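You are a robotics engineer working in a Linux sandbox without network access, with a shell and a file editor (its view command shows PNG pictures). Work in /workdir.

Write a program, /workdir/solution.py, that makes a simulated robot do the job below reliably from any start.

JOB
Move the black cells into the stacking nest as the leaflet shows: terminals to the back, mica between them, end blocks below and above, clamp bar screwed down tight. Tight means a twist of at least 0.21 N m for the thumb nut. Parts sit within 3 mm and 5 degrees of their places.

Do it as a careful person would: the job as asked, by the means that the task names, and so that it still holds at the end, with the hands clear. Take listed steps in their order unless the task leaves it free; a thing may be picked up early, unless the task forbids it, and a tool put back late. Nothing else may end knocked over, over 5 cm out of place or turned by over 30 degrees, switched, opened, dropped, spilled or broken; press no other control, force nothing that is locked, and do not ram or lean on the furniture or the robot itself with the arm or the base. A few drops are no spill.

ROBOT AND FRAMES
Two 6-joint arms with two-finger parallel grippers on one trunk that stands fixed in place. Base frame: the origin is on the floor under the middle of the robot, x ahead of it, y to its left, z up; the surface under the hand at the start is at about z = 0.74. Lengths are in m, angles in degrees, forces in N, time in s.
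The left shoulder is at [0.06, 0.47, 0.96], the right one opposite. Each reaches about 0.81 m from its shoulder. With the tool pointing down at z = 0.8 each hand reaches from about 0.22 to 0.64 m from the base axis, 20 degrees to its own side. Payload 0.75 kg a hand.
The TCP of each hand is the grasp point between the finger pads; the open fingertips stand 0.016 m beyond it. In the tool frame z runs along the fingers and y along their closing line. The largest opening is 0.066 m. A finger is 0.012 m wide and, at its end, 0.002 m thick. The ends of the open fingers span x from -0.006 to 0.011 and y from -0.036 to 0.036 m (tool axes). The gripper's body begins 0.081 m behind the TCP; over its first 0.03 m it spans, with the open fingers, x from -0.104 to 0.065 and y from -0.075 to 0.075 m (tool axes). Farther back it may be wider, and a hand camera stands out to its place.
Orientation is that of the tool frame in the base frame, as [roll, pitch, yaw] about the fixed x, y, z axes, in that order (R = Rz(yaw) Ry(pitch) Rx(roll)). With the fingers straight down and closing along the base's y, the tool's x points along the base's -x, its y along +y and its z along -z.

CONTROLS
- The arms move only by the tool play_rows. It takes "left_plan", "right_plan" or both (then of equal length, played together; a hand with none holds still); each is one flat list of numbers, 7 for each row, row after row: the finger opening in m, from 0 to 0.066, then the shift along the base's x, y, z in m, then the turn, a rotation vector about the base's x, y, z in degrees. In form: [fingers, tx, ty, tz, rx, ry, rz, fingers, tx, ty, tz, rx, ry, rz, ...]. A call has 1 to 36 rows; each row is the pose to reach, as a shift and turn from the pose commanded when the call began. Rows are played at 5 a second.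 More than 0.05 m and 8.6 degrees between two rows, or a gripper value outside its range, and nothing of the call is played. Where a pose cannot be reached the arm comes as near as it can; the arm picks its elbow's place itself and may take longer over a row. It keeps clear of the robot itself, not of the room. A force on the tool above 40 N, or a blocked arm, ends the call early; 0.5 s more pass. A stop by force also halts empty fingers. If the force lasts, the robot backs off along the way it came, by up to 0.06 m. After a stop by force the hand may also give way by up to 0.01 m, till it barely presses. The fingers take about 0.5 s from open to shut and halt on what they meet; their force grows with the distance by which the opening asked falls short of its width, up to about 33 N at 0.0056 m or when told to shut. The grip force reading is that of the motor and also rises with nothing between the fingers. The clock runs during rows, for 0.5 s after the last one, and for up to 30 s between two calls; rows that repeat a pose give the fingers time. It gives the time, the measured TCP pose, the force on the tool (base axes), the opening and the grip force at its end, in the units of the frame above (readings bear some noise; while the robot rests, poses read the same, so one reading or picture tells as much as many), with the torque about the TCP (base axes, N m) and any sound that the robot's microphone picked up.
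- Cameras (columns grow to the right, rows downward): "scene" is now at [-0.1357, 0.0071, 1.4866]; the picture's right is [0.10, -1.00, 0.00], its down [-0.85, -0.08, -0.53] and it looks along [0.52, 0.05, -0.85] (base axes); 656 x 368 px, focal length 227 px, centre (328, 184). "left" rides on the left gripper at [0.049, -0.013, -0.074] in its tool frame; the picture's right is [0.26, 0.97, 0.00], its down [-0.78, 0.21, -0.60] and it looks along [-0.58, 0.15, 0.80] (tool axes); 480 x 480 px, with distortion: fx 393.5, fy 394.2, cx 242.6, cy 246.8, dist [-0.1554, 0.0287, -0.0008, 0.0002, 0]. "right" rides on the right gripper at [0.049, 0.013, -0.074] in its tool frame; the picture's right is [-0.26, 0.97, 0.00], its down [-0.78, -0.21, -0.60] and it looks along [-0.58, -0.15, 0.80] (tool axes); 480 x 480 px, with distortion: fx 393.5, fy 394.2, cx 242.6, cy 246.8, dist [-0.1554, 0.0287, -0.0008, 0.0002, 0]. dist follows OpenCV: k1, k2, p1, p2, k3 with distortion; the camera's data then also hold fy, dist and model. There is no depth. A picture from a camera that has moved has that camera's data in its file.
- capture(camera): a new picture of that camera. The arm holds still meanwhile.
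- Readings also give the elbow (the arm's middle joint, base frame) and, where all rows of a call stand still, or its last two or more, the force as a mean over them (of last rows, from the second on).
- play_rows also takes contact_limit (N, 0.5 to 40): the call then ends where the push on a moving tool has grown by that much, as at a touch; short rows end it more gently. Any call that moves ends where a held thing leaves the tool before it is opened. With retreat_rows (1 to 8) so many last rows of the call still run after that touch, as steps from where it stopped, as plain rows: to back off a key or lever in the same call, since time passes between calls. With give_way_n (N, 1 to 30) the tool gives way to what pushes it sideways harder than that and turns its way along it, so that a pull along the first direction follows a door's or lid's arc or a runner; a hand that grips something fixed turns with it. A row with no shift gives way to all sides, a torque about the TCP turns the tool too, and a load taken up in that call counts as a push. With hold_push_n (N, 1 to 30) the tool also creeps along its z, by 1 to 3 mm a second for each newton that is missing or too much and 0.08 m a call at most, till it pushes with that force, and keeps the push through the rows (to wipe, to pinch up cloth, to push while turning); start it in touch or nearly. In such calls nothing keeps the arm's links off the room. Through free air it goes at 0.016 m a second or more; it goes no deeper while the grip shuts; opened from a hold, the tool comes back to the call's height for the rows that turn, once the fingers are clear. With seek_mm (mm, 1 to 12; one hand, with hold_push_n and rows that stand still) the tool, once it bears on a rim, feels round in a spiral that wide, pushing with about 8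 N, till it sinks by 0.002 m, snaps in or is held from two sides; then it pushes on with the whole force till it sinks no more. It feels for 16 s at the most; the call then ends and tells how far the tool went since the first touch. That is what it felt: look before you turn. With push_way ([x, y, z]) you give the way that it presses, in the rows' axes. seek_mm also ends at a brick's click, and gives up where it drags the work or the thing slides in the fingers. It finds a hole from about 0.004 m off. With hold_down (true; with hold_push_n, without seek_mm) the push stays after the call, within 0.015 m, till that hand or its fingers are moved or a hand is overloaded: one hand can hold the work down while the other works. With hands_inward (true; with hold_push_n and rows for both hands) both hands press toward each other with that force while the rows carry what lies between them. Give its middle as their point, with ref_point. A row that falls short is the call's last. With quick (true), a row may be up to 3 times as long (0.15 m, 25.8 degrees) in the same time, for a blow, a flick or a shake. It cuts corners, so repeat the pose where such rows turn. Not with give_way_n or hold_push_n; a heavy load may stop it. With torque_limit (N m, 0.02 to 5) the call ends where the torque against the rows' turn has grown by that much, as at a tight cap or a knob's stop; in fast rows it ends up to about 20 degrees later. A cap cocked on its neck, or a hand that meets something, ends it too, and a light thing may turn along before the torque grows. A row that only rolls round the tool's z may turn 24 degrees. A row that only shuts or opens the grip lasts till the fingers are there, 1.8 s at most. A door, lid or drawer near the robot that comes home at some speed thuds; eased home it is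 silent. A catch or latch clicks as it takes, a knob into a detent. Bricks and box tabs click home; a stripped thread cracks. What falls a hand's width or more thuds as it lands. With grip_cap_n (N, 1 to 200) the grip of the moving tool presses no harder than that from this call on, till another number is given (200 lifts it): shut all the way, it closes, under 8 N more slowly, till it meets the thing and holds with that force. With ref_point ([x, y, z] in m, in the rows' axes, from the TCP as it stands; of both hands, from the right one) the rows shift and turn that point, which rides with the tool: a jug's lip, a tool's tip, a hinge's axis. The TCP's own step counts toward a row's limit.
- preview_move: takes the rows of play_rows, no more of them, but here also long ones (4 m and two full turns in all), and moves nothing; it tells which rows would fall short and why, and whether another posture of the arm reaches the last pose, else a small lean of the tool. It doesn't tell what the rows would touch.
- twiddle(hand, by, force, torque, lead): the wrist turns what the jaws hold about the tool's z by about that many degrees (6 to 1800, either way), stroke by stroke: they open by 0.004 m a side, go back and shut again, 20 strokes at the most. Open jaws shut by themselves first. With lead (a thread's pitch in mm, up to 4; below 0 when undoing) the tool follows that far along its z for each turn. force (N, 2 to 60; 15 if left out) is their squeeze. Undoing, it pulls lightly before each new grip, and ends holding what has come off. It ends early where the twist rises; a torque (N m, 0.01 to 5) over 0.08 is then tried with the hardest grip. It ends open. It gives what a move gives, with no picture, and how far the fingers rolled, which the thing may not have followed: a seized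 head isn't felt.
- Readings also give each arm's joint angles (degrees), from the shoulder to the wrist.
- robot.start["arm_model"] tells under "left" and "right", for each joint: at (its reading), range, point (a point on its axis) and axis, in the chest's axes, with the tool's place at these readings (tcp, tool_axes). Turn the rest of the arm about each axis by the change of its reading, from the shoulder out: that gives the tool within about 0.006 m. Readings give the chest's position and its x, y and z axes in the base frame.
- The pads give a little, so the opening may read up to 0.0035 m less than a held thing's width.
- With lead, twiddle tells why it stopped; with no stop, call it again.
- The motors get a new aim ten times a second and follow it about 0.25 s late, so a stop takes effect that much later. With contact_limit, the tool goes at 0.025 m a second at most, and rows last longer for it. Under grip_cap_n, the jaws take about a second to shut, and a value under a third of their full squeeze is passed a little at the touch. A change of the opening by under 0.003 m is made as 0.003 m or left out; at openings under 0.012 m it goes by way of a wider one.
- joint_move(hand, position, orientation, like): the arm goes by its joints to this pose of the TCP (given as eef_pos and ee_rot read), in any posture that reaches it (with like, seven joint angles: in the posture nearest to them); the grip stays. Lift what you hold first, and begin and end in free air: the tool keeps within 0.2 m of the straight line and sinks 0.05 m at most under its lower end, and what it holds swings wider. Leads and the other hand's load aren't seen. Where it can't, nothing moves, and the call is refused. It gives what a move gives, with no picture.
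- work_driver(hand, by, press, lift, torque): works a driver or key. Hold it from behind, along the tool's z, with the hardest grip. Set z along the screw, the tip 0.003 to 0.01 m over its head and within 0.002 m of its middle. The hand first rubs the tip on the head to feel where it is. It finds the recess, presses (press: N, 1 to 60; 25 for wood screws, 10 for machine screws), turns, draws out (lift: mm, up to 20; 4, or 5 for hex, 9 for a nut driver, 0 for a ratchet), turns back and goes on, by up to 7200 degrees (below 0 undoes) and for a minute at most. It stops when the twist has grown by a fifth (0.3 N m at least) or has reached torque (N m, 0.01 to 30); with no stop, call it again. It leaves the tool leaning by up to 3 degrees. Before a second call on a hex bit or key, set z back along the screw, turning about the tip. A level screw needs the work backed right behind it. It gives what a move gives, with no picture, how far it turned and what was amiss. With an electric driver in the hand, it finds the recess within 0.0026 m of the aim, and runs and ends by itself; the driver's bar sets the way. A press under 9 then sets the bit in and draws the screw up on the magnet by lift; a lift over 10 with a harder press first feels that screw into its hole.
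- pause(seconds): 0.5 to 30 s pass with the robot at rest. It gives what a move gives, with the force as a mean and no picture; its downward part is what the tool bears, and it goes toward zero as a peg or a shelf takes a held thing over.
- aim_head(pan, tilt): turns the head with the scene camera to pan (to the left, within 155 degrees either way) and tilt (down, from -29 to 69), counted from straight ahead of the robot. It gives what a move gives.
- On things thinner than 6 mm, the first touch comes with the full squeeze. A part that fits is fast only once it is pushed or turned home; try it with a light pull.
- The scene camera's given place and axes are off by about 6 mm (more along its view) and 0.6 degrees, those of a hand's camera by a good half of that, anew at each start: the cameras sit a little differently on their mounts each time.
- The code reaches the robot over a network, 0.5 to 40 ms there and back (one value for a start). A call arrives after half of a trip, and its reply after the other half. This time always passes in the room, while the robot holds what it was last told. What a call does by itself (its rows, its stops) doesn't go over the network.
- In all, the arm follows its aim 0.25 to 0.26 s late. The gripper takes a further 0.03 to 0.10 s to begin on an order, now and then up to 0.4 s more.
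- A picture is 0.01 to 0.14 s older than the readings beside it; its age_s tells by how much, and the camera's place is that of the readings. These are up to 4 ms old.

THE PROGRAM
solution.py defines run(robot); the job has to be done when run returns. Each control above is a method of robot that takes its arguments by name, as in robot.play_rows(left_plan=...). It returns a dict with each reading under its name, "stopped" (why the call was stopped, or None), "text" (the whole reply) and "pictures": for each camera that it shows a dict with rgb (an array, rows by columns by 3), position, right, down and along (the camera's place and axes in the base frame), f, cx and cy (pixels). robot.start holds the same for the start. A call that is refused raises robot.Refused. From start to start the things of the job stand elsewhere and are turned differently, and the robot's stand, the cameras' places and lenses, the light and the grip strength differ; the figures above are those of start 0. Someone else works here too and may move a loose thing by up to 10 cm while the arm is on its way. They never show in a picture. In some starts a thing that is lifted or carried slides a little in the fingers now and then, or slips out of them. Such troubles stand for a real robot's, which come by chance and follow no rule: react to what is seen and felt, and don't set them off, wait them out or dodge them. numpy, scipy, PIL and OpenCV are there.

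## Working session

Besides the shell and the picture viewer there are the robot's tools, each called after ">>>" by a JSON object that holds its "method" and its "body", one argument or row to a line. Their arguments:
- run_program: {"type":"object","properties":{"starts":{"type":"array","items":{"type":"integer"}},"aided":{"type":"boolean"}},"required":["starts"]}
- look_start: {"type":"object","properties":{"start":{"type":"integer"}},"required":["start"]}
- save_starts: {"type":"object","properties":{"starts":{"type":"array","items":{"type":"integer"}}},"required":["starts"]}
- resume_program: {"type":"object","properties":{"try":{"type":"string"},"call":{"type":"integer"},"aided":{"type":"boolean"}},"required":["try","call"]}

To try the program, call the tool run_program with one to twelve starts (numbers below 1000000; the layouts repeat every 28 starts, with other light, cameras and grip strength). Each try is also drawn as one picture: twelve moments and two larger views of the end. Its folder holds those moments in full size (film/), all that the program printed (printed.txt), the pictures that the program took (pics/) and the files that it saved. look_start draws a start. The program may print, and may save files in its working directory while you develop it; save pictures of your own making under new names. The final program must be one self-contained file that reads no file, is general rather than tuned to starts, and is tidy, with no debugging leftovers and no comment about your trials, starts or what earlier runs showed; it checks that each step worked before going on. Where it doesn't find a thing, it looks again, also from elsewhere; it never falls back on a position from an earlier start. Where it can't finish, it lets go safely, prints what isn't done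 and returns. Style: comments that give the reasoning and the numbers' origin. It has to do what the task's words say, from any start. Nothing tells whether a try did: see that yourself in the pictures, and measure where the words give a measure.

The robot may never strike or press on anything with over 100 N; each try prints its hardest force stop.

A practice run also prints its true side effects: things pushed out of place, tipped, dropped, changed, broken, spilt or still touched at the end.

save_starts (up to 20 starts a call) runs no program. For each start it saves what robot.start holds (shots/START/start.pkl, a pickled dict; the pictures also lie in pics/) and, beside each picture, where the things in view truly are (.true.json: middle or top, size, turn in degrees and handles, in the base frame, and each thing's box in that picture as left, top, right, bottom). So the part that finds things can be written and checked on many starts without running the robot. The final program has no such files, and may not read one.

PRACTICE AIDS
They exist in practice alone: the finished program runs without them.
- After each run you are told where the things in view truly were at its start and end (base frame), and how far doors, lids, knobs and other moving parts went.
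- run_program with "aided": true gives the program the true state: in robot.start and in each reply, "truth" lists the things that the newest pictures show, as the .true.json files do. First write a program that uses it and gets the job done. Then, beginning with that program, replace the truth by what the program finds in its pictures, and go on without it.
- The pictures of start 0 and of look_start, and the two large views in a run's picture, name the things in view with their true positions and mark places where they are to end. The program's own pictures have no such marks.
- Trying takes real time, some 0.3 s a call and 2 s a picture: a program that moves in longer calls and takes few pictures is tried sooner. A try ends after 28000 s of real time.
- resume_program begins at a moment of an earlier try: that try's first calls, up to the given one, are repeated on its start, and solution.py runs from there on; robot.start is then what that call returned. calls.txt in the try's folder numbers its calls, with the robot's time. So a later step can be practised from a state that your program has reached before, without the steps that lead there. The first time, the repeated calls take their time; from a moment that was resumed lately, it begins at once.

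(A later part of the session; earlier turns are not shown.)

View /workdir/tmp/a.png

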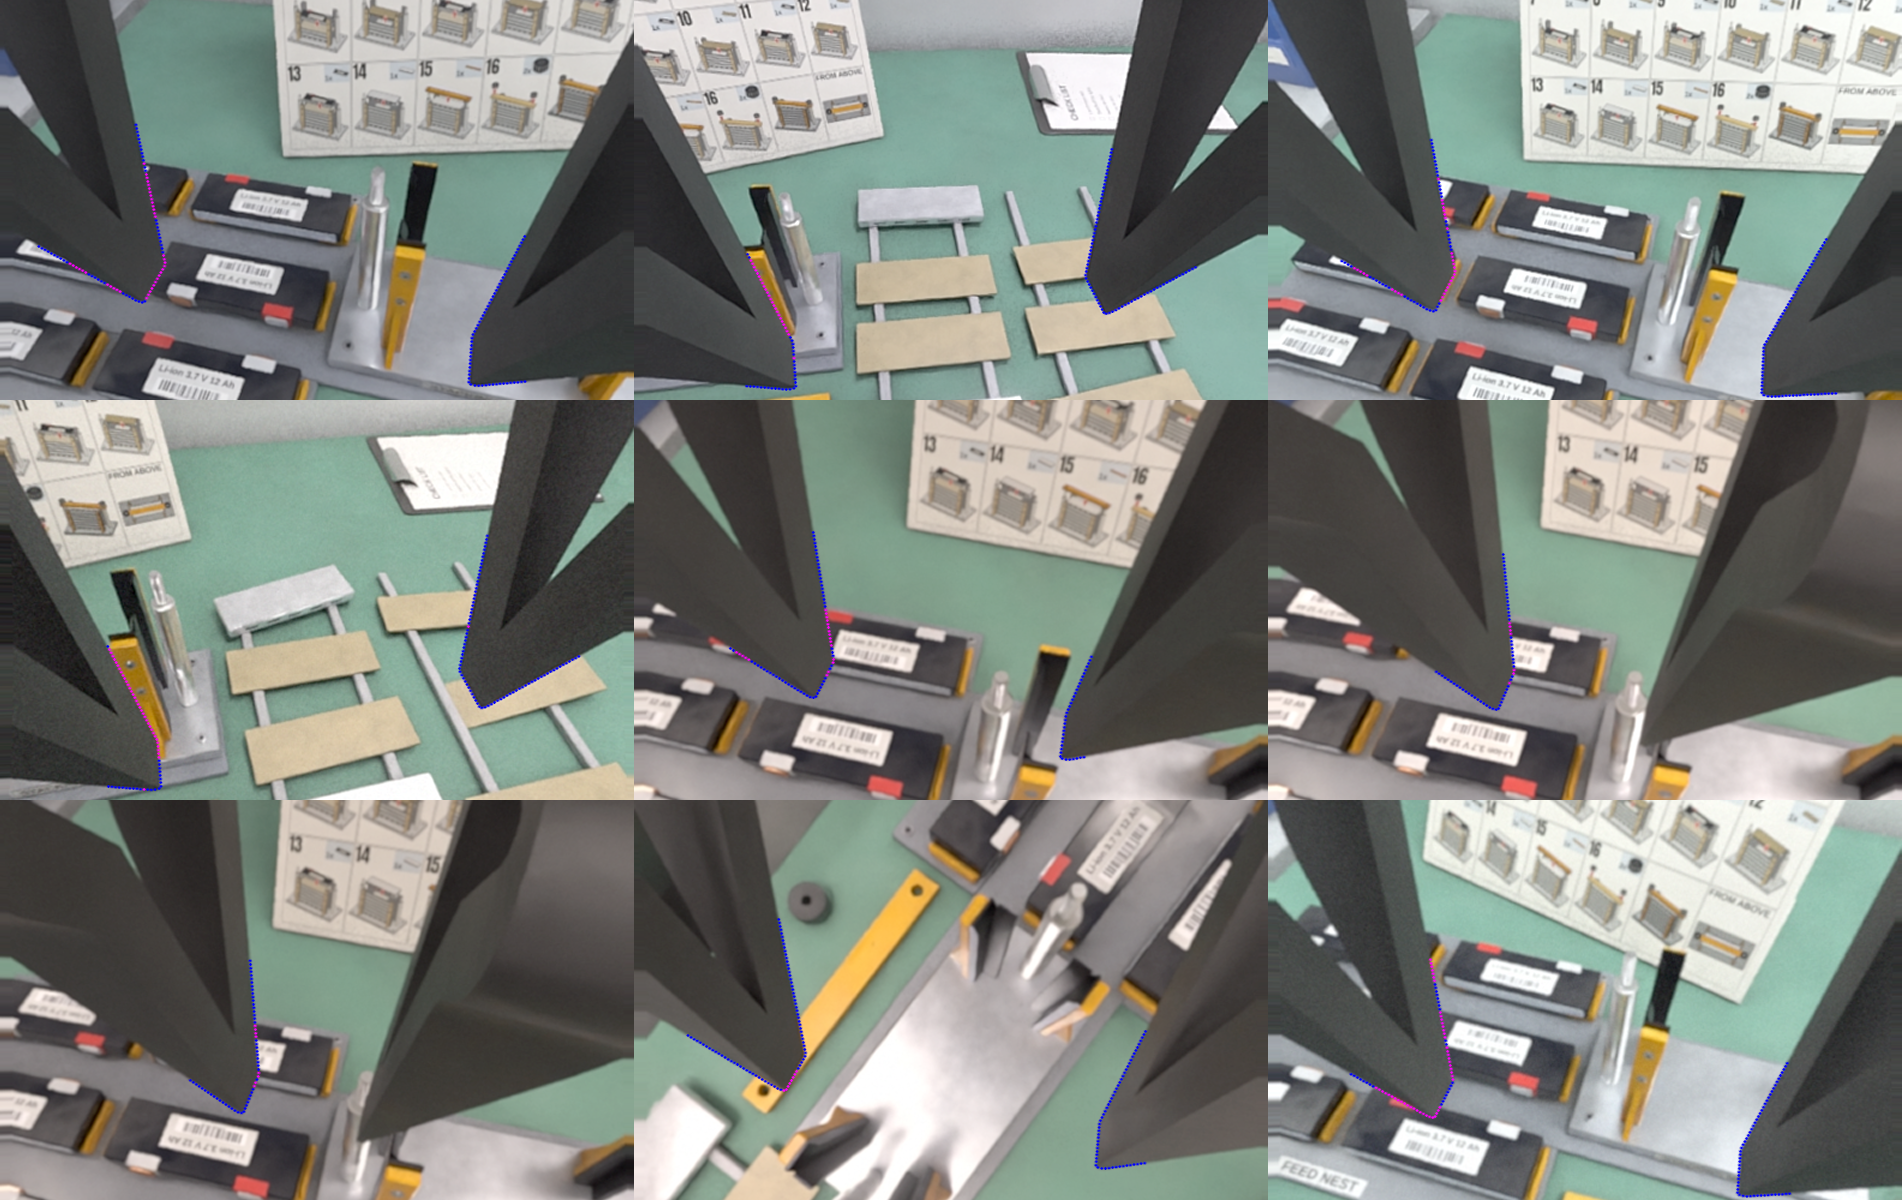

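```bash
cd /workdir; ls -la; ls src runs shots | head -80; cat src/a_head.py
```

```text
total 92
drwxr-xr-x  8 agent agent 4096 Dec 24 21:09 .
drwxr-xr-x 22 root  root  4096 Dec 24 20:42 ..
-rw-r--r--  1 agent agent 1025 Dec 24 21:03 dev.py
-rw-r--r--  1 agent agent 2299 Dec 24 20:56 ex2.py
-rw-r--r--  1 agent agent 2250 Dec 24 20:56 ex_base.py
-rw-r--r--  1 agent agent 3055 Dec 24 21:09 fingfit.py
-rw-r--r--  1 agent agent 1838 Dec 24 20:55 geo.py
-rw-r--r--  1 agent agent 4949 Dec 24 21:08 geofit.py
-rw-r--r--  1 agent agent 3362 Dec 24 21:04 geofit2.py
-rw-r--r--  1 agent agent  690 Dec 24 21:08 geofit3.py
-rw-r--r--  1 agent agent 1821 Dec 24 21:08 gripfit.py
-rw-r--r--  1 agent agent 1524 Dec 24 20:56 kin.py
-rw-r--r--  1 agent agent  914 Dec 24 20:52 mont.py
drwxr-xr-x  2 agent agent 4096 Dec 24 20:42 pics
drwxr-xr-x  5 agent agent 4096 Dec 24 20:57 runs
drwxr-xr-x 30 agent agent 4096 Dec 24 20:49 shots
-rw-r--r--  1 agent agent 6073 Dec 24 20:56 solution.py
drwxr-xr-x  2 agent agent 4096 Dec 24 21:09 src
drwxr-xr-x  3 agent agent 4096 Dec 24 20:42 start0
drwxr-xr-x  2 agent agent 4096 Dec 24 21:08 tmp
-rw-r--r--  1 agent agent  666 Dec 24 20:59 zz.py
runs:
002_start1
004_start0
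005_start13

shots:
0
1
10
11
12
13
14
15
16
17
18
19
2
20
21
22
23
24
25
26
27
3
4
5
6
7
8
9

src:
a_head.py
c_vision.py
"""Stack six cells with mica and end blocks in the stacking nest and clamp them."""
import itertools

import cv2
import numpy as np
from scipy.spatial import ConvexHull
from scipy.spatial.transform import Rotation

# ---------------------------------------------------------------------------
# Poses are 4 x 4 matrices. Lengths are in m, angles in degrees.
# ---------------------------------------------------------------------------
MM = 0.001


def pose(p=(0, 0, 0), R=None):
    T = np.eye(4)
    T[:3, 3] = p
    if R is not None:
        T[:3, :3] = R
    return T


def shift(x=0.0, y=0.0, z=0.0):
    return pose((x, y, z))


def turn(axis, degrees):
    c, s = np.cos(np.radians(degrees)), np.sin(np.radians(degrees))
    i, j = {"x": (1, 2), "y": (2, 0), "z": (0, 1)}[axis]
    T = np.eye(4)
    T[i, i], T[i, j], T[j, i], T[j, j] = c, -s, s, c
    return T


def inv(T):
    return pose(-T[:3, :3].T @ T[:3, 3], T[:3, :3].T)


def apply(T, points):
    return np.asarray(points, float) @ T[:3, :3].T + T[:3, 3]


def nudged(T, step):
    """T shifted by step[:3] and turned about its own origin by step[3:] (rad, outer axes)."""
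    return pose(T[:3, 3] + step[:3], cv2.Rodrigues(np.array(step[3:], float))[0] @ T[:3, :3])


def between(A, B):
    """The step for which nudged(A, step) is B."""
    return np.r_[B[:3, 3] - A[:3, 3], Rotation.from_matrix(B[:3, :3] @ A[:3, :3].T).as_rotvec()]


def heading(T):
    return np.degrees(np.arctan2(T[1, 0], T[0, 0]))


def wrap(degrees, period=360.0):
    return (degrees + period / 2) % period - period / 2


def spread(mm, degrees):
    """Standard deviations of a pose, as a step."""
    return np.r_[np.broadcast_to(mm, 3) * MM, np.radians(np.broadcast_to(degrees, 3))]
```

```bash
cd /workdir; cat src/c_vision.py
```

```text
# ---------------------------------------------------------------------------
# Seeing: the known shapes are drawn into a picture and moved until their
# outlines lie on the picture's edges.
# ---------------------------------------------------------------------------
# Colour of each stuff as (log brightness, red against green, green against
# blue), see Picture.colour, and how much its brightness varies with the gloss.
STUFFS = {
    "unknown": ((5.0, 0.0, 0.0), 9.0),
    "green": ((4.94, -0.90, 0.18), 0.20),
    "orange": ((5.04, 0.95, 1.60), 0.30),
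    "tan": ((5.25, 0.42, 0.36), 0.20),
    "black": ((3.95, 0.00, 0.00), 0.35),
    "finger": ((3.85, 0.00, 0.05), 0.20),
    "grey": ((4.80, 0.00, -0.06), 0.15),
    "metal": ((5.25, 0.00, -0.05), 0.30),
    "white": ((5.45, 0.00, 0.00), 0.15),
    "red": ((4.85, 2.90, 0.00), 0.25),
    "light": ((5.00, -0.30, 0.10), 0.25),
}
STUFF = {name: i for i, name in enumerate(STUFFS)}
COLOUR = np.array([c for c, _ in STUFFS.values()])
COLOUR_SD = np.array([(sd, 0.15 + sd * (sd > 1), 0.15 + sd * (sd > 1)) for _, sd in STUFFS.values()])


class Solid:
    """The convex hull of some points, of one stuff."""

    def __init__(self, points, stuff, outline=True):
        self.points = np.array(points, float)
        self.stuff = STUFF[stuff]
        self.outline = outline          # False: it only hides what is behind it
        hull = ConvexHull(self.points)
        _, first, face = np.unique(np.round(hull.equations, 5) + 0.0, axis=0, return_index=True,
                                   return_inverse=True)
        self.planes = hull.equations[first]
        edges = [(*np.delete(corners, k), face[i], face[j])
                 for i, corners in enumerate(hull.simplices)
                 for k, j in enumerate(hull.neighbors[i]) if i < j and face[i] != face[j]]
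        self.edges = np.array(edges)


def box(x, y, z, stuff, outline=True):
    """A box from ranges in mm."""
    return Solid(np.array(list(itertools.product(x, y, z))) * MM, stuff, outline)


def cylinder(x, y, radius, z, stuff, outline=True, sides=24):
    """An upright cylinder, in mm."""
    a = np.arange(sides) * 2 * np.pi / sides
    return Solid([(MM * (x + radius * np.cos(t)), MM * (y + radius * np.sin(t)), MM * h) for t in a for h in z],
                 stuff, outline)


class Thing:
    """Solids at a pose. With a spread the pose is fitted, else it is taken as known.

    The pose of a thing that rides with the camera is in the tool's frame."""

    def __init__(self, solids, T, sd=None, rides=False):
        self.solids, self.T, self.sd, self.rides = solids, T, sd, rides
        self.expected = T
        self.seen = self.matched = 0    # outline points in view, and those found on an edge
        self.fit_sd = None


class Picture:
    """A camera's picture, freed of its distortion."""

    def __init__(self, data):
        rgb = np.ascontiguousarray(data["rgb"])
        self.f, self.centre = data["f"], np.array([data["cx"], data["cy"]], float)
        self.valid = np.ones(rgb.shape[:2], bool)
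        if "dist" in data:
            rim = 24                    # px that the corners move out
            K = np.array([[self.f, 0, data["cx"]], [0, data["fy"], data["cy"]], [0, 0, 1]])
            self.centre += rim
            flat = np.array([[self.f, 0, self.centre[0]], [0, self.f, self.centre[1]], [0, 0, 1]])
            size = (rgb.shape[1] + 2 * rim, rgb.shape[0] + 2 * rim)
            mx, my = cv2.initUndistortRectifyMap(K, np.array(data["dist"], float), None, flat, size, cv2.CV_32FC1)
            self.valid = (mx > 1) & (my > 1) & (mx < rgb.shape[1] - 2) & (my < rgb.shape[0] - 2)
            rgb = cv2.remap(rgb, mx, my, cv2.INTER_CUBIC, borderMode=cv2.BORDER_REPLICATE)
        self.rgb = rgb.astype(np.float32)
        self.size = np.array(rgb.shape[1::-1])
        R, G, B = cv2.split(cv2.GaussianBlur(self.rgb, (0, 0), 0.7))
        self.colour = cv2.merge([np.log((R + G + B) / 3 + 25), 6 * (R - G) / (R + G + 40), 3 * (G - B) / (G + B + 40)])
        u, _, vt = np.linalg.svd(np.array([data["right"], data["down"], data["along"]], float).T)
        self.T = pose(data["position"], u @ vt)

    def pixel(self, X):
        return X[..., :2] / np.maximum(X[..., 2:], 1e-3) * self.f + self.centre

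    def ray(self, uv):
        uv = np.asarray(uv, float)
        return np.concatenate([(uv - self.centre) / self.f, np.ones(uv.shape[:-1] + (1,))], -1)

    def inside(self, uv):
        i = np.clip(np.round(uv), 0, self.size - 1).astype(int)
        return ((uv > 1) & (uv < self.size - 2)).all(-1) & self.valid[i[..., 1], i[..., 0]]


def pick(image, uv):
    """The image's values at rows of points."""
    return cv2.remap(image, np.asarray(uv, np.float32), None, cv2.INTER_LINEAR, borderMode=cv2.BORDER_REPLICATE)


class View:
    """Things before a camera. tool is the pose that carries the camera, mount the camera's pose on it."""

    NEAR = 0.02                         # nothing is drawn nearer to the camera than this

    def __init__(self, picture, things, tool, mount, sd):
        self.picture, self.things, self.tool, self.mount, self.sd = picture, things, tool, mount, sd
        self.expected = tool
        self.fit_sd = None

    def relative(self, thing):
        return inv(self.mount) @ (thing.T if thing.rides else inv(self.tool) @ thing.T)

    def cast(self, uv):
        """Depth, stuff and thing (-1 for none) that the rays through these pixels meet first."""
        rays = self.picture.ray(uv)
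        depth, stuff, owner = np.full(len(uv), 9.0), np.zeros(len(uv), int), np.full(len(uv), -1)
        for n, thing in enumerate(self.things):
            T = self.relative(thing)
            eye = inv(T)[:3, 3]
            for solid in thing.solids:
                X = apply(T, solid.points)
                if X[:, 2].max() < self.NEAR:
                    continue
                some = np.arange(len(uv))
                if X[:, 2].min() > 0.002:
                    corners = self.picture.pixel(X)
                    lo, hi = corners.min(0), corners.max(0)
                    some = np.flatnonzero((uv[:, 0] > lo[0]) & (uv[:, 0] < hi[0])
                                          & (uv[:, 1] > lo[1]) & (uv[:, 1] < hi[1]))
                    if not len(some):
                        continue
                rate = rays[some] @ (T[:3, :3] @ solid.planes[:, :3].T) + 1e-12
                t = -(solid.planes[:, :3] @ eye + solid.planes[:, 3]) / rate
                enter, leave = np.where(rate < 0, t, 0).max(1), np.where(rate > 0, t, 9).min(1)
                hit = (enter < leave) & (enter < depth[some])
                depth[some[hit]], stuff[some[hit]], owner[some[hit]] = enter[hit], solid.stuff, n
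        return depth, stuff, owner

    def outlines(self, step=5.0, clear=2.5):
        """Points every step px along the visible borders between stuffs that differ clearly."""
        pic, ends, who = self.picture, [], []
        for n, thing in enumerate(self.things):
            T = self.relative(thing)
            eye = inv(T)[:3, 3]
            for k, solid in enumerate(thing.solids):
                if solid.outline:
                    facing = solid.planes[:, :3] @ eye + solid.planes[:, 3] > 0
                    e = np.flatnonzero(facing[solid.edges[:, 2]] | facing[solid.edges[:, 3]])
                    ends.append(apply(T, solid.points)[solid.edges[e, :2]])
                    who.append(np.c_[np.full(len(e), n), np.full(len(e), k), e])
        ends, who = np.concatenate(ends), np.concatenate(who)
        # Cut each edge to the part that is in view.
        lo, hi = np.zeros(len(ends)), np.ones(len(ends))
        left, right = pic.ray([[0, 0], pic.size])
        for normal, offset in (((0, 0, 1), self.NEAR), ((1, 0, -left[0]), 0), ((-1, 0, right[0]), 0),
                               ((0, 1, -left[1]), 0), ((0, -1, right[1]), 0)):
            a, b = (ends @ np.array(normal, float) - offset).T
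            t = a / (a - b + 1e-12)
            lo, hi = np.where(a < 0, np.maximum(lo, np.where(b < 0, 2, t)), lo), np.where(b < 0, np.minimum(hi, t), hi)
        keep = lo < hi
        ends, who, lo, hi = ends[keep], who[keep], lo[keep, None], hi[keep, None]
        A, B = (ends[:, 0] + t * (ends[:, 1] - ends[:, 0]) for t in (lo, hi))
        along = pic.pixel(B) - pic.pixel(A)
        length = np.linalg.norm(along, axis=1) + 1e-9
        count = (length / step + 0.6).astype(int)
        i = np.repeat(np.arange(len(A)), count)
        s = (np.arange(len(i)) - np.repeat(np.cumsum(count) - count, count) + 0.5) / count[i]
        t = (s / B[i, 2] / (s / B[i, 2] + (1 - s) / A[i, 2]))[:, None]
        X, who = A[i] + t * (B[i] - A[i]), who[i]
        uv, normal = pic.pixel(X), (along[:, ::-1] * (1, -1) / length[:, None])[i]
        # A border counts where this edge makes it and both stuffs reach on for some pixels.
        offsets = np.array([0.15, -0.15, clear, -clear])[:, None, None]
        depth, stuff, owner = (v.reshape(4, -1) for v in self.cast((uv + offsets * normal).reshape(-1, 2)))
        nearest = depth[:2].min(0)
        mean, var = COLOUR[stuff[0]] - COLOUR[stuff[1]], COLOUR_SD[stuff[0]] ** 2 + COLOUR_SD[stuff[1]] ** 2
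        contrast = (mean ** 2 / var).sum(1)
        mine = np.where(depth[0] < depth[1], owner[0], owner[1]) == who[:, 0]
        good = ((abs(nearest - X[:, 2]) < 1.2 * MM) & mine & (stuff[0] == stuff[2]) & (stuff[1] == stuff[3])
                & (contrast > 1.5) & pic.inside(uv + 3 * normal) & pic.inside(uv - 3 * normal))
        # Points whose edge is a rim of a hider's have no say.
        poses = np.array([inv(self.relative(thing)) for thing in self.things])[who[good, 0]]
        return {"local": np.einsum("nij,nj->ni", poses[:, :3, :3], X[good]) + poses[:, :3, 3],
                "thing": who[good, 0], "edge": who[good, 1:], "uv": uv[good], "normal": normal[good],
                "probe": (mean / var / np.maximum(contrast, 1e-9)[:, None])[good],
                "stuffs": stuff[:2, good].T}

    def find_edges(self, marks, reach):
        """For each outline point: where across it the expected change of colour is, and how sure that is."""
        pic = self.picture
        s = np.arange(-reach - 3, reach + 3.1)
        line = marks["uv"][:, None] + s[:, None] * marks["normal"][:, None]
        level = np.einsum("nsc,nc->ns", pick(pic.colour, line), marks["probe"])
        jump = (level[:, 5:-1] - level[:, 1:-5] + 2 * (level[:, 4:-2] - level[:, 2:-4])) / 2.4
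        peak = np.ones(jump.shape, bool)
        peak[:, 1:] &= jump[:, 1:] >= jump[:, :-1]
        peak[:, :-1] &= jump[:, :-1] >= jump[:, 1:]
        merit = np.minimum(jump, 0.9) * np.exp(-0.5 * (s[3:-3] / (0.9 * reach)) ** 2) * peak * pic.inside(line[:, 3:-3])
        best = merit.argmax(1)
        sure = np.clip((jump[np.arange(len(best)), best] - 0.2) / 0.3, 0, 1) * (merit.max(1) > 0)
        # To a fraction of a pixel: the share of either side's colour on a short line across the edge.
        across = s[3:-3][best][:, None] + np.linspace(-2.5, 2.5, 11)
        rgb = pick(pic.rgb, marks["uv"][:, None] + across[..., None] * marks["normal"][:, None])
        slope = np.einsum("nsc,nc->ns", np.diff(rgb, axis=1), rgb[:, -1] - rgb[:, 0])
        slope = np.maximum(slope - 0.3 * slope.max(1, keepdims=True), 0) + 1e-9
        found = (slope * (across[:, 1:] - 0.25)).sum(1) / slope.sum(1)
        return marks["uv"] + found[:, None] * marks["normal"], sure

    def residuals(self, marks, target, free):
        """Distances (px) of the outline points from their edges, and their slopes by all free poses."""
        res, J = np.zeros(len(target)), np.zeros((len(target), 6 + 6 * len(free)))
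        for n in np.unique(marks["thing"]):
            thing, m = self.things[n], marks["thing"] == n
            camera = self.mount if thing.rides else self.tool @ self.mount
            P = apply(thing.T, marks["local"][m])
            X, normal = apply(inv(camera), P), marks["normal"][m]
            res[m] = ((self.picture.pixel(X) - target[m]) * normal).sum(1)
            g = np.c_[normal, -(normal * X[:, :2]).sum(1) / X[:, 2]] * (self.picture.f / X[:, 2:]) @ camera[:3, :3].T
            if not thing.rides:
                J[m, :6] = -np.c_[g, np.cross(P - self.tool[:3, 3], g)]
            if n in free:
                k = 6 + 6 * free.index(n)
                J[m, k:k + 6] = np.c_[g, np.cross(P - thing.T[:3, 3], g)]
        return res, J

    def fit(self, reaches=(12, 8, 5, 3, 3)):
        """Move the tool and the free things until the outlines lie on the edges."""
        free = [n for n, thing in enumerate(self.things) if thing.sd is not None]
        sd = np.concatenate([self.sd] + [self.things[n].sd for n in free])
        H = np.diag(sd ** -2.0)
        for reach in reaches:
            marks = self.outlines()
            if not len(marks["uv"]):
                break
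            target, sure = self.find_edges(marks, reach)
            for scale in (0.6 * reach, 0.35 * reach, 0.25 * reach):
                res, J = self.residuals(marks, target, free)
                # Neighbouring points err together, so each counts as if it were good to 1.5 px only.
                weight = sure / (1 + (res / scale) ** 2) ** 2 / max(1.5, 0.4 * reach) ** 2
                off = np.concatenate([between(self.expected, self.tool)]
                                     + [between(self.things[n].expected, self.things[n].T) for n in free])
                H = J.T @ (weight[:, None] * J) + np.diag(sd ** -2.0)
                step = -np.linalg.solve(H, J.T @ (weight * res) + off / sd ** 2)
                self.tool = nudged(self.tool, step[:6])
                for k, n in enumerate(free):
                    self.things[n].T = nudged(self.things[n].T, step[6 + 6 * k:12 + 6 * k])
            on_edge = (abs(self.residuals(marks, target, free)[0]) < 1.5) & (sure > 0.3)
            self.marks, self.on_edge = marks, on_edge
            for n, thing in enumerate(self.things):
                thing.seen, thing.matched = (marks["thing"] == n).sum(), on_edge[marks["thing"] == n].sum()
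        self.covariance = np.linalg.inv(H)
        left = np.sqrt(np.diag(self.covariance))
        self.fit_sd = left[:6]
        for k, n in enumerate(free):
            self.things[n].fit_sd = left[6 + 6 * k:12 + 6 * k]
        return self

    def best_shift(self, marks, reach, rolls, width):
        """The roll (degrees) and shift (px) in the picture that lay the outline points best on their edges."""
        soft = cv2.GaussianBlur(self.picture.colour, (0, 0), 0.5 * width)
        line = np.arange(-int(reach / width), int(reach / width) + 0.1) * width
        shifts = np.stack(np.meshgrid(line, line), -1).reshape(-1, 2)
        middle = marks["uv"].mean(0)
        best = (-np.inf, 0.0, np.zeros(2), middle)
        for roll in rolls:
            uv = (marks["uv"] - middle) @ turn("z", roll)[:2, :2].T + middle
            uv = uv[:, None] + shifts
            side = width * marks["normal"][:, None]
            jump = np.einsum("nsc,nc->ns", pick(soft, uv + side) - pick(soft, uv - side), marks["probe"])
            merit = np.clip(jump, -0.3, 0.7).mean(0) - 0.03 * (shifts ** 2).sum(1) / reach ** 2
            if merit.max() > best[0]:
                best = (merit.max(), roll, shifts[merit.argmax()], middle)
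        return best

    def search(self, reach, rolls=(0,), thing=None, width=3.0):
        """A coarse search that brings the tool, or else one thing, near enough for fit."""
        marks = self.outlines(step=10.0)
        index = [n for n, other in enumerate(self.things) if (other is thing if thing else not other.rides)]
        chosen = np.flatnonzero(np.isin(marks["thing"], index))
        if len(chosen) < 8:
            return 0.0
        marks = {key: value[chosen[::1 + len(chosen) // 400]] for key, value in marks.items()}
        merit, roll, move, middle = self.best_shift(marks, reach, rolls, width)
        target = (marks["uv"] - middle) @ turn("z", roll)[:2, :2].T + middle + move
        free, sd = (index, thing.sd) if thing else ([], self.sd)
        for _ in range(3):
            parts = [self.residuals({**marks, "normal": np.tile(axis, (len(target), 1))}, target, free)
                     for axis in np.eye(2)]
            res, J = np.concatenate([p[0] for p in parts]), np.concatenate([p[1] for p in parts])[:, -6:]
            off = between(thing.expected, thing.T) if thing else between(self.expected, self.tool)
            weight = 1 / len(target)
            step = -np.linalg.solve(weight * J.T @ J + np.diag(sd ** -2.0), weight * J.T @ res + off / sd ** 2)
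            if thing:
                thing.T = nudged(thing.T, step)
            else:
                self.tool = nudged(self.tool, step)
        return merit
```

```bash
cd /workdir; cat kin.py; cat ex_base.py; cat dev.py; cat geofit.py; cat mont.py zz.py
```

```text
import numpy as np
from scipy.spatial.transform import Rotation as Rot
def Rx(a): a=np.radians(a);c,s=np.cos(a),np.sin(a);return np.array([[1,0,0],[0,c,-s],[0,s,c]])
def Ry(a): a=np.radians(a);c,s=np.cos(a),np.sin(a);return np.array([[c,0,s],[0,1,0],[-s,0,c]])
def Rz(a): a=np.radians(a);c,s=np.cos(a),np.sin(a);return np.array([[c,-s,0],[s,c,0],[0,0,1]])
SH={'left':np.array([0.06,0.47,0.96]),'right':np.array([0.06,-0.47,0.96])}
SG={'left':-1,'right':1}
L1=np.hypot(0.3,0.06);A1=np.degrees(np.arctan2(0.06,0.3));L2=0.3;L3=0.1997
def fk(h,q):
    s=SG[h];R=Rz(s*q[0]);p=SH[h]+R@Ry(q[1]+A1)@[0,0,L1];R=R@Ry(q[1]+q[3]);p=p+R@[0,0,L2]
    R=R@Rz(s*q[4])@Ry(q[5])@Rz(s*q[6]);return p+R[:,2]*L3,R
def ik(h,p,R,maxd=0.6035):
    s=SG[h];w=np.asarray(p)-R[:,2]*L3-SH[h];d=np.linalg.norm(w)
    if d>maxd or d<0.12: return None
    az=np.degrees(np.arctan2(w[1],w[0]));r=np.hypot(w[0],w[1])
    e=np.degrees(np.arccos((d*d-L1*L1-L2*L2)/(2*L1*L2)))
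    b=np.degrees(np.arccos((d*d+L1*L1-L2*L2)/(2*L1*d)))
    q2=np.degrees(np.arctan2(r,w[2]))-b-A1;q4=e+A1
    M=(Rz(az)@Ry(q2+q4)).T@R
    q6=np.degrees(np.arccos(np.clip(M[2,2],-1,1)));q5=np.degrees(np.arctan2(M[1,2],M[0,2]));q7=np.degrees(np.arctan2(M[2,1],-M[2,0]))
    q=np.array([s*az,q2,0,q4,s*q5,q6,s*q7])
    if q2>69.5 or q6>124 or abs(q7)>172 or abs(q5)>172 or q4>170: return None
    return q
def camT(h):
    s=SG[h]
    M=np.array([[-0.26*s,0.97,0],[-0.78,-0.21*s,-0.60],[-0.58,-0.15*s,0.80]]).T
    u,_,vt=np.linalg.svd(M);return np.array([0.049,0.013*s,-0.074]),u@vt
import pickle
class Arm:
    def __init__(s,robot):
        s.rb=robot; s.r=robot.start; s.log=[]
        s.cmd={h:s.pose(h) for h in SH}; s.g={h:0.066 for h in SH}
    def pose(s,h): return np.array(s.r[h+'_eef_pos']),Rot.from_euler('xyz',s.r[h+'_ee_rot'],degrees=True).as_matrix()
    def rows(s,h,p,R,g=None,v=0.03,w=7,hold=0,**kw):
        if g is not None: s.g[h]=g
        p0,R0=s.cmd[h];dp=np.array(p)-p0;dr=Rot.from_matrix(R@R0.T).as_rotvec(degrees=True)
        n=int(max(1,np.ceil(np.linalg.norm(dp)/v),np.ceil(np.linalg.norm(dr)/w)))
        rows=[]
        for i in list(range(1,n+1))+[n]*hold: rows+=[s.g[h],*(dp*i/n),*(dr*i/n)]
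        s.r=s.rb.play_rows(**{h+'_plan':[float(x) for x in rows]},**kw)
        s.cmd[h]=(np.array(p,float),R)
        if s.r['stopped']: print('STOP',s.r['stopped'])
        return s.r
    def jm(s,h,p,R):
        q=ik(h,p,R)
        if q is None: print('no ik',p); return False
        try:
            s.r=s.rb.joint_move(hand=h,position=[float(x) for x in p],orientation=[float(x) for x in Rot.from_matrix(R).as_euler('xyz',degrees=True)],like=[float(x) for x in q])
        except s.rb.Refused as e:
            print('refused',e); return False
        s.cmd[h]=(np.array(p,float),R)
        pm,Rm=s.pose(h)
        print('jm',h,s.r['t'],np.round(p,3),np.round((pm-p)*1000,1),np.round(Rot.from_matrix(Rm@R.T).as_rotvec(degrees=True),1),s.r['stopped'])
        return True
    def cap(s,c,tag=''):
        r=s.rb.capture(camera=c); s.log.append(dict(c=c,pic=r['pictures'][c],r={k:v for k,v in s.r.items() if k not in('pictures','text')},tag=tag,truth=r.get('truth'),cmd=dict(s.cmd))); return r
    def save(s): pickle.dump(s.log,open('log.pkl','wb'))
def down(yaw): return Rz(yaw)@Ry(180)
def lookposes(h,cam,target):
    cp,cR=camT(h);a=np.array(target,float)-cam;a/=np.linalg.norm(a);out=[]
    u=np.cross(a,[0.3,0.1,1]);u/=np.linalg.norm(u);v=np.cross(a,u)
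    for t in range(0,360,10):
        R=np.array([u,v,a]).T@Rz(t)@cR.T;p=cam-R@cp;q=ik(h,p,R,0.595)
        if q is None: continue
        pts=np.array([[x,y,z] for x,y,z in [(0,.04,.016),(0,-.04,.016),(-.104,.02,-.09),(-.104,-.02,-.09),(0,.08,-.08),(0,-.08,-.08),(.065,0,-.06),(0,0,-.2)]])@R.T+p
        out.append((p,R,q,pts))
    return out
import pickle,json,sys,time
exec(open('/workdir/src/a_head.py').read())
exec(open('/workdir/src/c_vision.py').read())
from mont import mont
def toolpose(r,h): return pose(r[h+'_eef_pos'],Rotation.from_euler('xyz',r[h+'_ee_rot'],degrees=True).as_matrix())
def mount0(h):
    s=-1 if h=='left' else 1
    M=np.array([[-0.256*s,0.967,0],[0,0,0],[-0.577,-0.153*s,0.802]]); M[1]=np.cross(M[2],M[0]); u,_,vt=np.linalg.svd(M.T)
    return pose([0.0486,0.013*s,-0.074],u@vt)
def overlay(v,sc=1.5,gamma=0.7):
    im=(255*(np.clip(v.picture.rgb[:,:,::-1],0,255)/255)**gamma).astype(np.uint8)
    im=cv2.resize(im,None,fx=sc,fy=sc,interpolation=cv2.INTER_CUBIC)
    m=v.outlines(step=3.0)
    if len(m['uv']):
        tg,sure=v.find_edges(m,3); ok=(np.linalg.norm(tg-m['uv'],axis=1)<1.5)&(sure>0.3)
        for p,o in zip((m['uv']+.5)*sc-.5,ok): cv2.circle(im,(int(p[0]*16),int(p[1]*16)),12,(255,0,0) if o else (255,0,255),-1,cv2.LINE_AA,4)
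    return np.ascontiguousarray(im[::-1,::-1]) if v.picture.size[0]==v.picture.size[1] else im
from dev import *
P0=dict(nx=473.,subx=60,suby=-125,feedx=128,feedy0=124,feedy1=465,subz=6,basex=50,basey=118,basez=18,
 gin=27.,gout=31,gy0=57,gy1=75,ez=79,ex0=14,ex1=27,gtop=132,gtap=122,gflat=1,px=37,py0=57,py1=76,ptop=128,gusx=48,gusz=60,gusy0=64,gusy1=69,
 sy=98,sr=8,sz=136,tr=4,tz=165,
 padx=22,pady0=50,pady1=79,stopy=75,stopz=22,padz=16,
 lx0=-17,lx1=15,ly=32,tx0=17,tx1=27,ty0=36,ty1=58,hole=98,hr=4.5,
 r1=-162,r2=-258,r3=-337,r4=-433,rw=4,rx0=-170,rx1=160,tabx=-215,feedx1=120,fo=-7,subx1=68,
 fx0=0.,fx1=10.,fz=16.,ft=1.5,fbz=-42.,fbx0=-26.,fbx1=23.,fbt=21.,fin=0.)
def fixture(p):
    g=type('o',(),p); S=[]
    S.append(box((g.tabx,210),(-800,520),(-30,0),'green'));S.append(box((-600,0),(-800,520),(-400,-390),'black'))
    S.append(box((-g.subx,g.subx1),(g.suby,g.feedy0+1),(0,g.subz),'grey'))
    S.append(box((-g.feedx,g.feedx1),(g.feedy0,g.feedy1),(0,g.subz),'grey'))
    S.append(box((-g.basex,g.basex),(-g.basey,g.basey),(g.subz,g.basez),'metal'))
    for sy in(-1,1):
        for sx in(-1,1):
            def so(pts,st): return Solid(np.array(pts)*(sx,sy,1)*MM,st)
            S.append(so([(x,y,z) for y in(g.gy0,g.gy1) for x,z in[(g.gin,g.basez),(g.gout,g.basez),(g.gout,g.gtop),(g.gout-g.gflat,g.gtop),(g.gin,g.gtap)]],'black'))
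            t=g.gout-g.gin
            S.append(so([(x,y,z) for x in(g.ex0,g.ex1) for y,z in[(g.ez-t,g.basez),(g.ez,g.basez),(g.ez,g.gtop),(g.ez-g.gflat,g.gtop),(g.ez-t,g.gtap)]],'black'))
            S.append(so([(x,y,z) for x in(g.gout,g.px) for y in(g.py0,g.py1) for z in(g.basez,g.ptop)],'orange'))
            S.append(so([(x,y,z) for y in(g.gusy0,g.gusy1) for x,z in[(g.px,g.basez),(g.gusx,g.basez),(g.px,g.gusz)]],'orange'))
        S.append(cylinder(0,sy*g.sy,g.sr,(g.basez,g.sz),'metal'))
        S.append(cylinder(0,sy*g.sy,g.tr,(g.sz,g.tz),'metal'))
    for x in(-90+g.fo,g.fo,90+g.fo):
        for y in(207,380):
            for s in(-1,1):
                S.append(box((x-g.padx,x+g.padx),(y+s*g.pady0,y+s*g.pady1),(g.subz,g.padz),'orange'))
                S.append(box((x-g.padx,x+g.padx),(y+s*g.stopy,y+s*g.pady1),(g.padz,g.stopz),'orange'))
    for y in(g.r1,g.r2,g.r3,g.r4): S.append(box((g.rx0,g.rx1),(y-g.rw,y+g.rw),(0,10),'metal'))
    return S
def shapes(p):
    g=type('o',(),p)
    return {'black cell':[box((-26,26),(-74,74),(-7,7),'black'),box((g.lx0,g.lx1),(-g.ly,g.ly),(6,7.1),'white'),box((g.tx0,g.tx1),(g.ty0,g.ty1),(-7,7.1),'red'),box((g.tx0,g.tx1),(-g.ty1,-g.ty0),(-7,7.1),'white'),box((-26.2,-25),(-72,72),(-5.5,5.5),'grey')],
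     'mica strip':[box((-26,26),(-74,74),(-1.5,1.5),'tan')],'end block':[box((-26,26),(-74,74),(-6,6),'metal')],
     'clamp bar':[box((-12,12),(-110,110),(-6,6),'orange')]+[cylinder(0,s*g.hole,g.hr,(5,6.05),'black',sides=12) for s in(-1,1)],
     'thumb nut':[cylinder(0,0,15,(-9,9),'black')]}
def fingers(p,op):
    g=type('o',(),p);S=[]
    for s in(-1,1):
        h=op*500
        S.append(Solid(np.array([(x,s*(h+y),g.fz) for x in(g.fx0,g.fx1) for y in(0,g.ft)]+[(x,s*(h+y),g.fbz) for x in(g.fbx0,g.fbx1) for y in(g.fin,g.fbt)])*MM,'finger'))
        S.append(box((-30,32),(s*h,s*(h+24)),(-62,g.fbz+8),'unknown',False))
    return S
def partpose(t):
    T=pose(t['centre'])@turn('z',t['yaw']+90)
    if t['name']=='black cell': T=T@shift(x=-0.002)
    if t['name']=='mica strip': T[2,3]=0.7515
    return T
def build(p,V):
    F=fixture(p);Sh=shapes(p)
    for v in V:
        v.things[0].solids=F; v.things[0].T=shift(p['nx']*MM+v.off[0],v.off[1],0.74)
        v.things[1].solids=fingers(p,v.op)
        for th in v.things[2:]: th.solids=Sh[th.name]
def views(run,start,off,idx,old=False):
    L=pickle.load(open(f'runs/{run}/log.pkl','rb'));V=[]
    T=json.load(open(f'shots/{start}/pics/000_scene.true.json'))['things']
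    for i in idx:
        l=L[i]
        if old: l=dict(c=l[0],pic=l[1]['pictures'][l[0]],r=l[2])
        pic=Picture(l['pic']);m=mount0(l['c'])
        th=[Thing([],np.eye(4)),Thing([],np.eye(4),spread(3,0.3),True)]
        for t in T:
            if t['tilt']>2: continue
            a=Thing([],partpose(t),spread([.4,.4,.1],[.05,.05,.4]));a.name=t['name'];th.append(a)
        v=View(pic,th,pic.T@inv(m),m,spread(8,4));v.off=off;v.op=l['r'][l['c']+'_opening'];v.hand=l['c'];v.r=l['r'];v.name=f'{run}:{i}';V.append(v)
    return V
if __name__=='__main__':
    V=views('005_start13',13,(-0.05,0.10),range(0,17))+views('004_start0',0,(0,0.05),[5,6,7,8,9,10,11,12,14,15,16],True)
    build(P0,V)
    for v in V:
        t=time.time()
        m=v.search(60,(-6,-3,0,3,6),width=5);m2=v.search(15,(-1.5,0,1.5));t1=time.time()
        v.search(21,thing=v.things[1]);v.fit((16,12,8,6))
        print(v.name,round(m,2),round(m2,2),np.round(between(v.expected,v.tool)/spread(1,1),1),v.on_edge.mean().round(2),round(t1-t,1),round(time.time()-t1,1))
    pickle.dump([(v.tool,[t.T for t in v.things]) for v in V],open('tmp/poses.pkl','wb'))
    mont([overlay(V[i],1.2) for i in(0,3,6,9,11,13,15,19,22)],'tmp/a.png',3)
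import sys,cv2,numpy as np,os
def mont(files,out,cols=3,scale=1.0,rot=False):
    ims=[]
    for f in files:
        im=cv2.imread(f) if isinstance(f,str) else f.copy()
        if rot: im=np.ascontiguousarray(im[::-1,::-1])
        if scale!=1: im=cv2.resize(im,None,fx=scale,fy=scale,interpolation=cv2.INTER_CUBIC if scale>1 else cv2.INTER_AREA)
        if isinstance(f,str): cv2.putText(im,os.path.basename(f)[:-4],(5,20),0,0.6,(0,0,255),2)
        ims.append(im)
    H=max(i.shape[0] for i in ims);W=max(i.shape[1] for i in ims)
    ims=[cv2.copyMakeBorder(i,0,H-i.shape[0],0,W-i.shape[1],0) for i in ims]
    while len(ims)%cols: ims.append(np.zeros_like(ims[0]))
    cv2.imwrite(out,np.vstack([np.hstack(ims[i:i+cols]) for i in range(0,len(ims),cols)]))
if __name__=='__main__':
    out,cols,scale,rot=sys.argv[1],int(sys.argv[2]),float(sys.argv[3]),int(sys.argv[4])
    mont(sys.argv[5:],out,cols,scale,rot)
import pickle,cv2,numpy as np
from mont import mont
def crop(a,x0,y0,w,h,sc,gamma=1.0,grid=20,label=''):
    a=a[y0:y0+h,x0:x0+w]
    a=(255*(a/255.)**gamma).astype(np.uint8)
    a=cv2.resize(a,None,fx=sc,fy=sc,interpolation=cv2.INTER_CUBIC)
    if grid:
        for x in range(-(-x0//grid)*grid,x0+w,grid):
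            X=int((x-x0+.5)*sc); cv2.line(a,(X,0),(X,8),(0,0,255),1); cv2.putText(a,str(x),(X-12,20),0,0.4,(0,0,255),1)
        for y in range(-(-y0//grid)*grid,y0+h,grid):
            Y=int((y-y0+.5)*sc); cv2.line(a,(0,Y),(8,Y),(0,0,255),1); cv2.putText(a,str(y),(10,Y+4),0,0.4,(0,0,255),1)
    cv2.putText(a,label,(40,45),0,0.8,(255,0,255),2)
    return a
```

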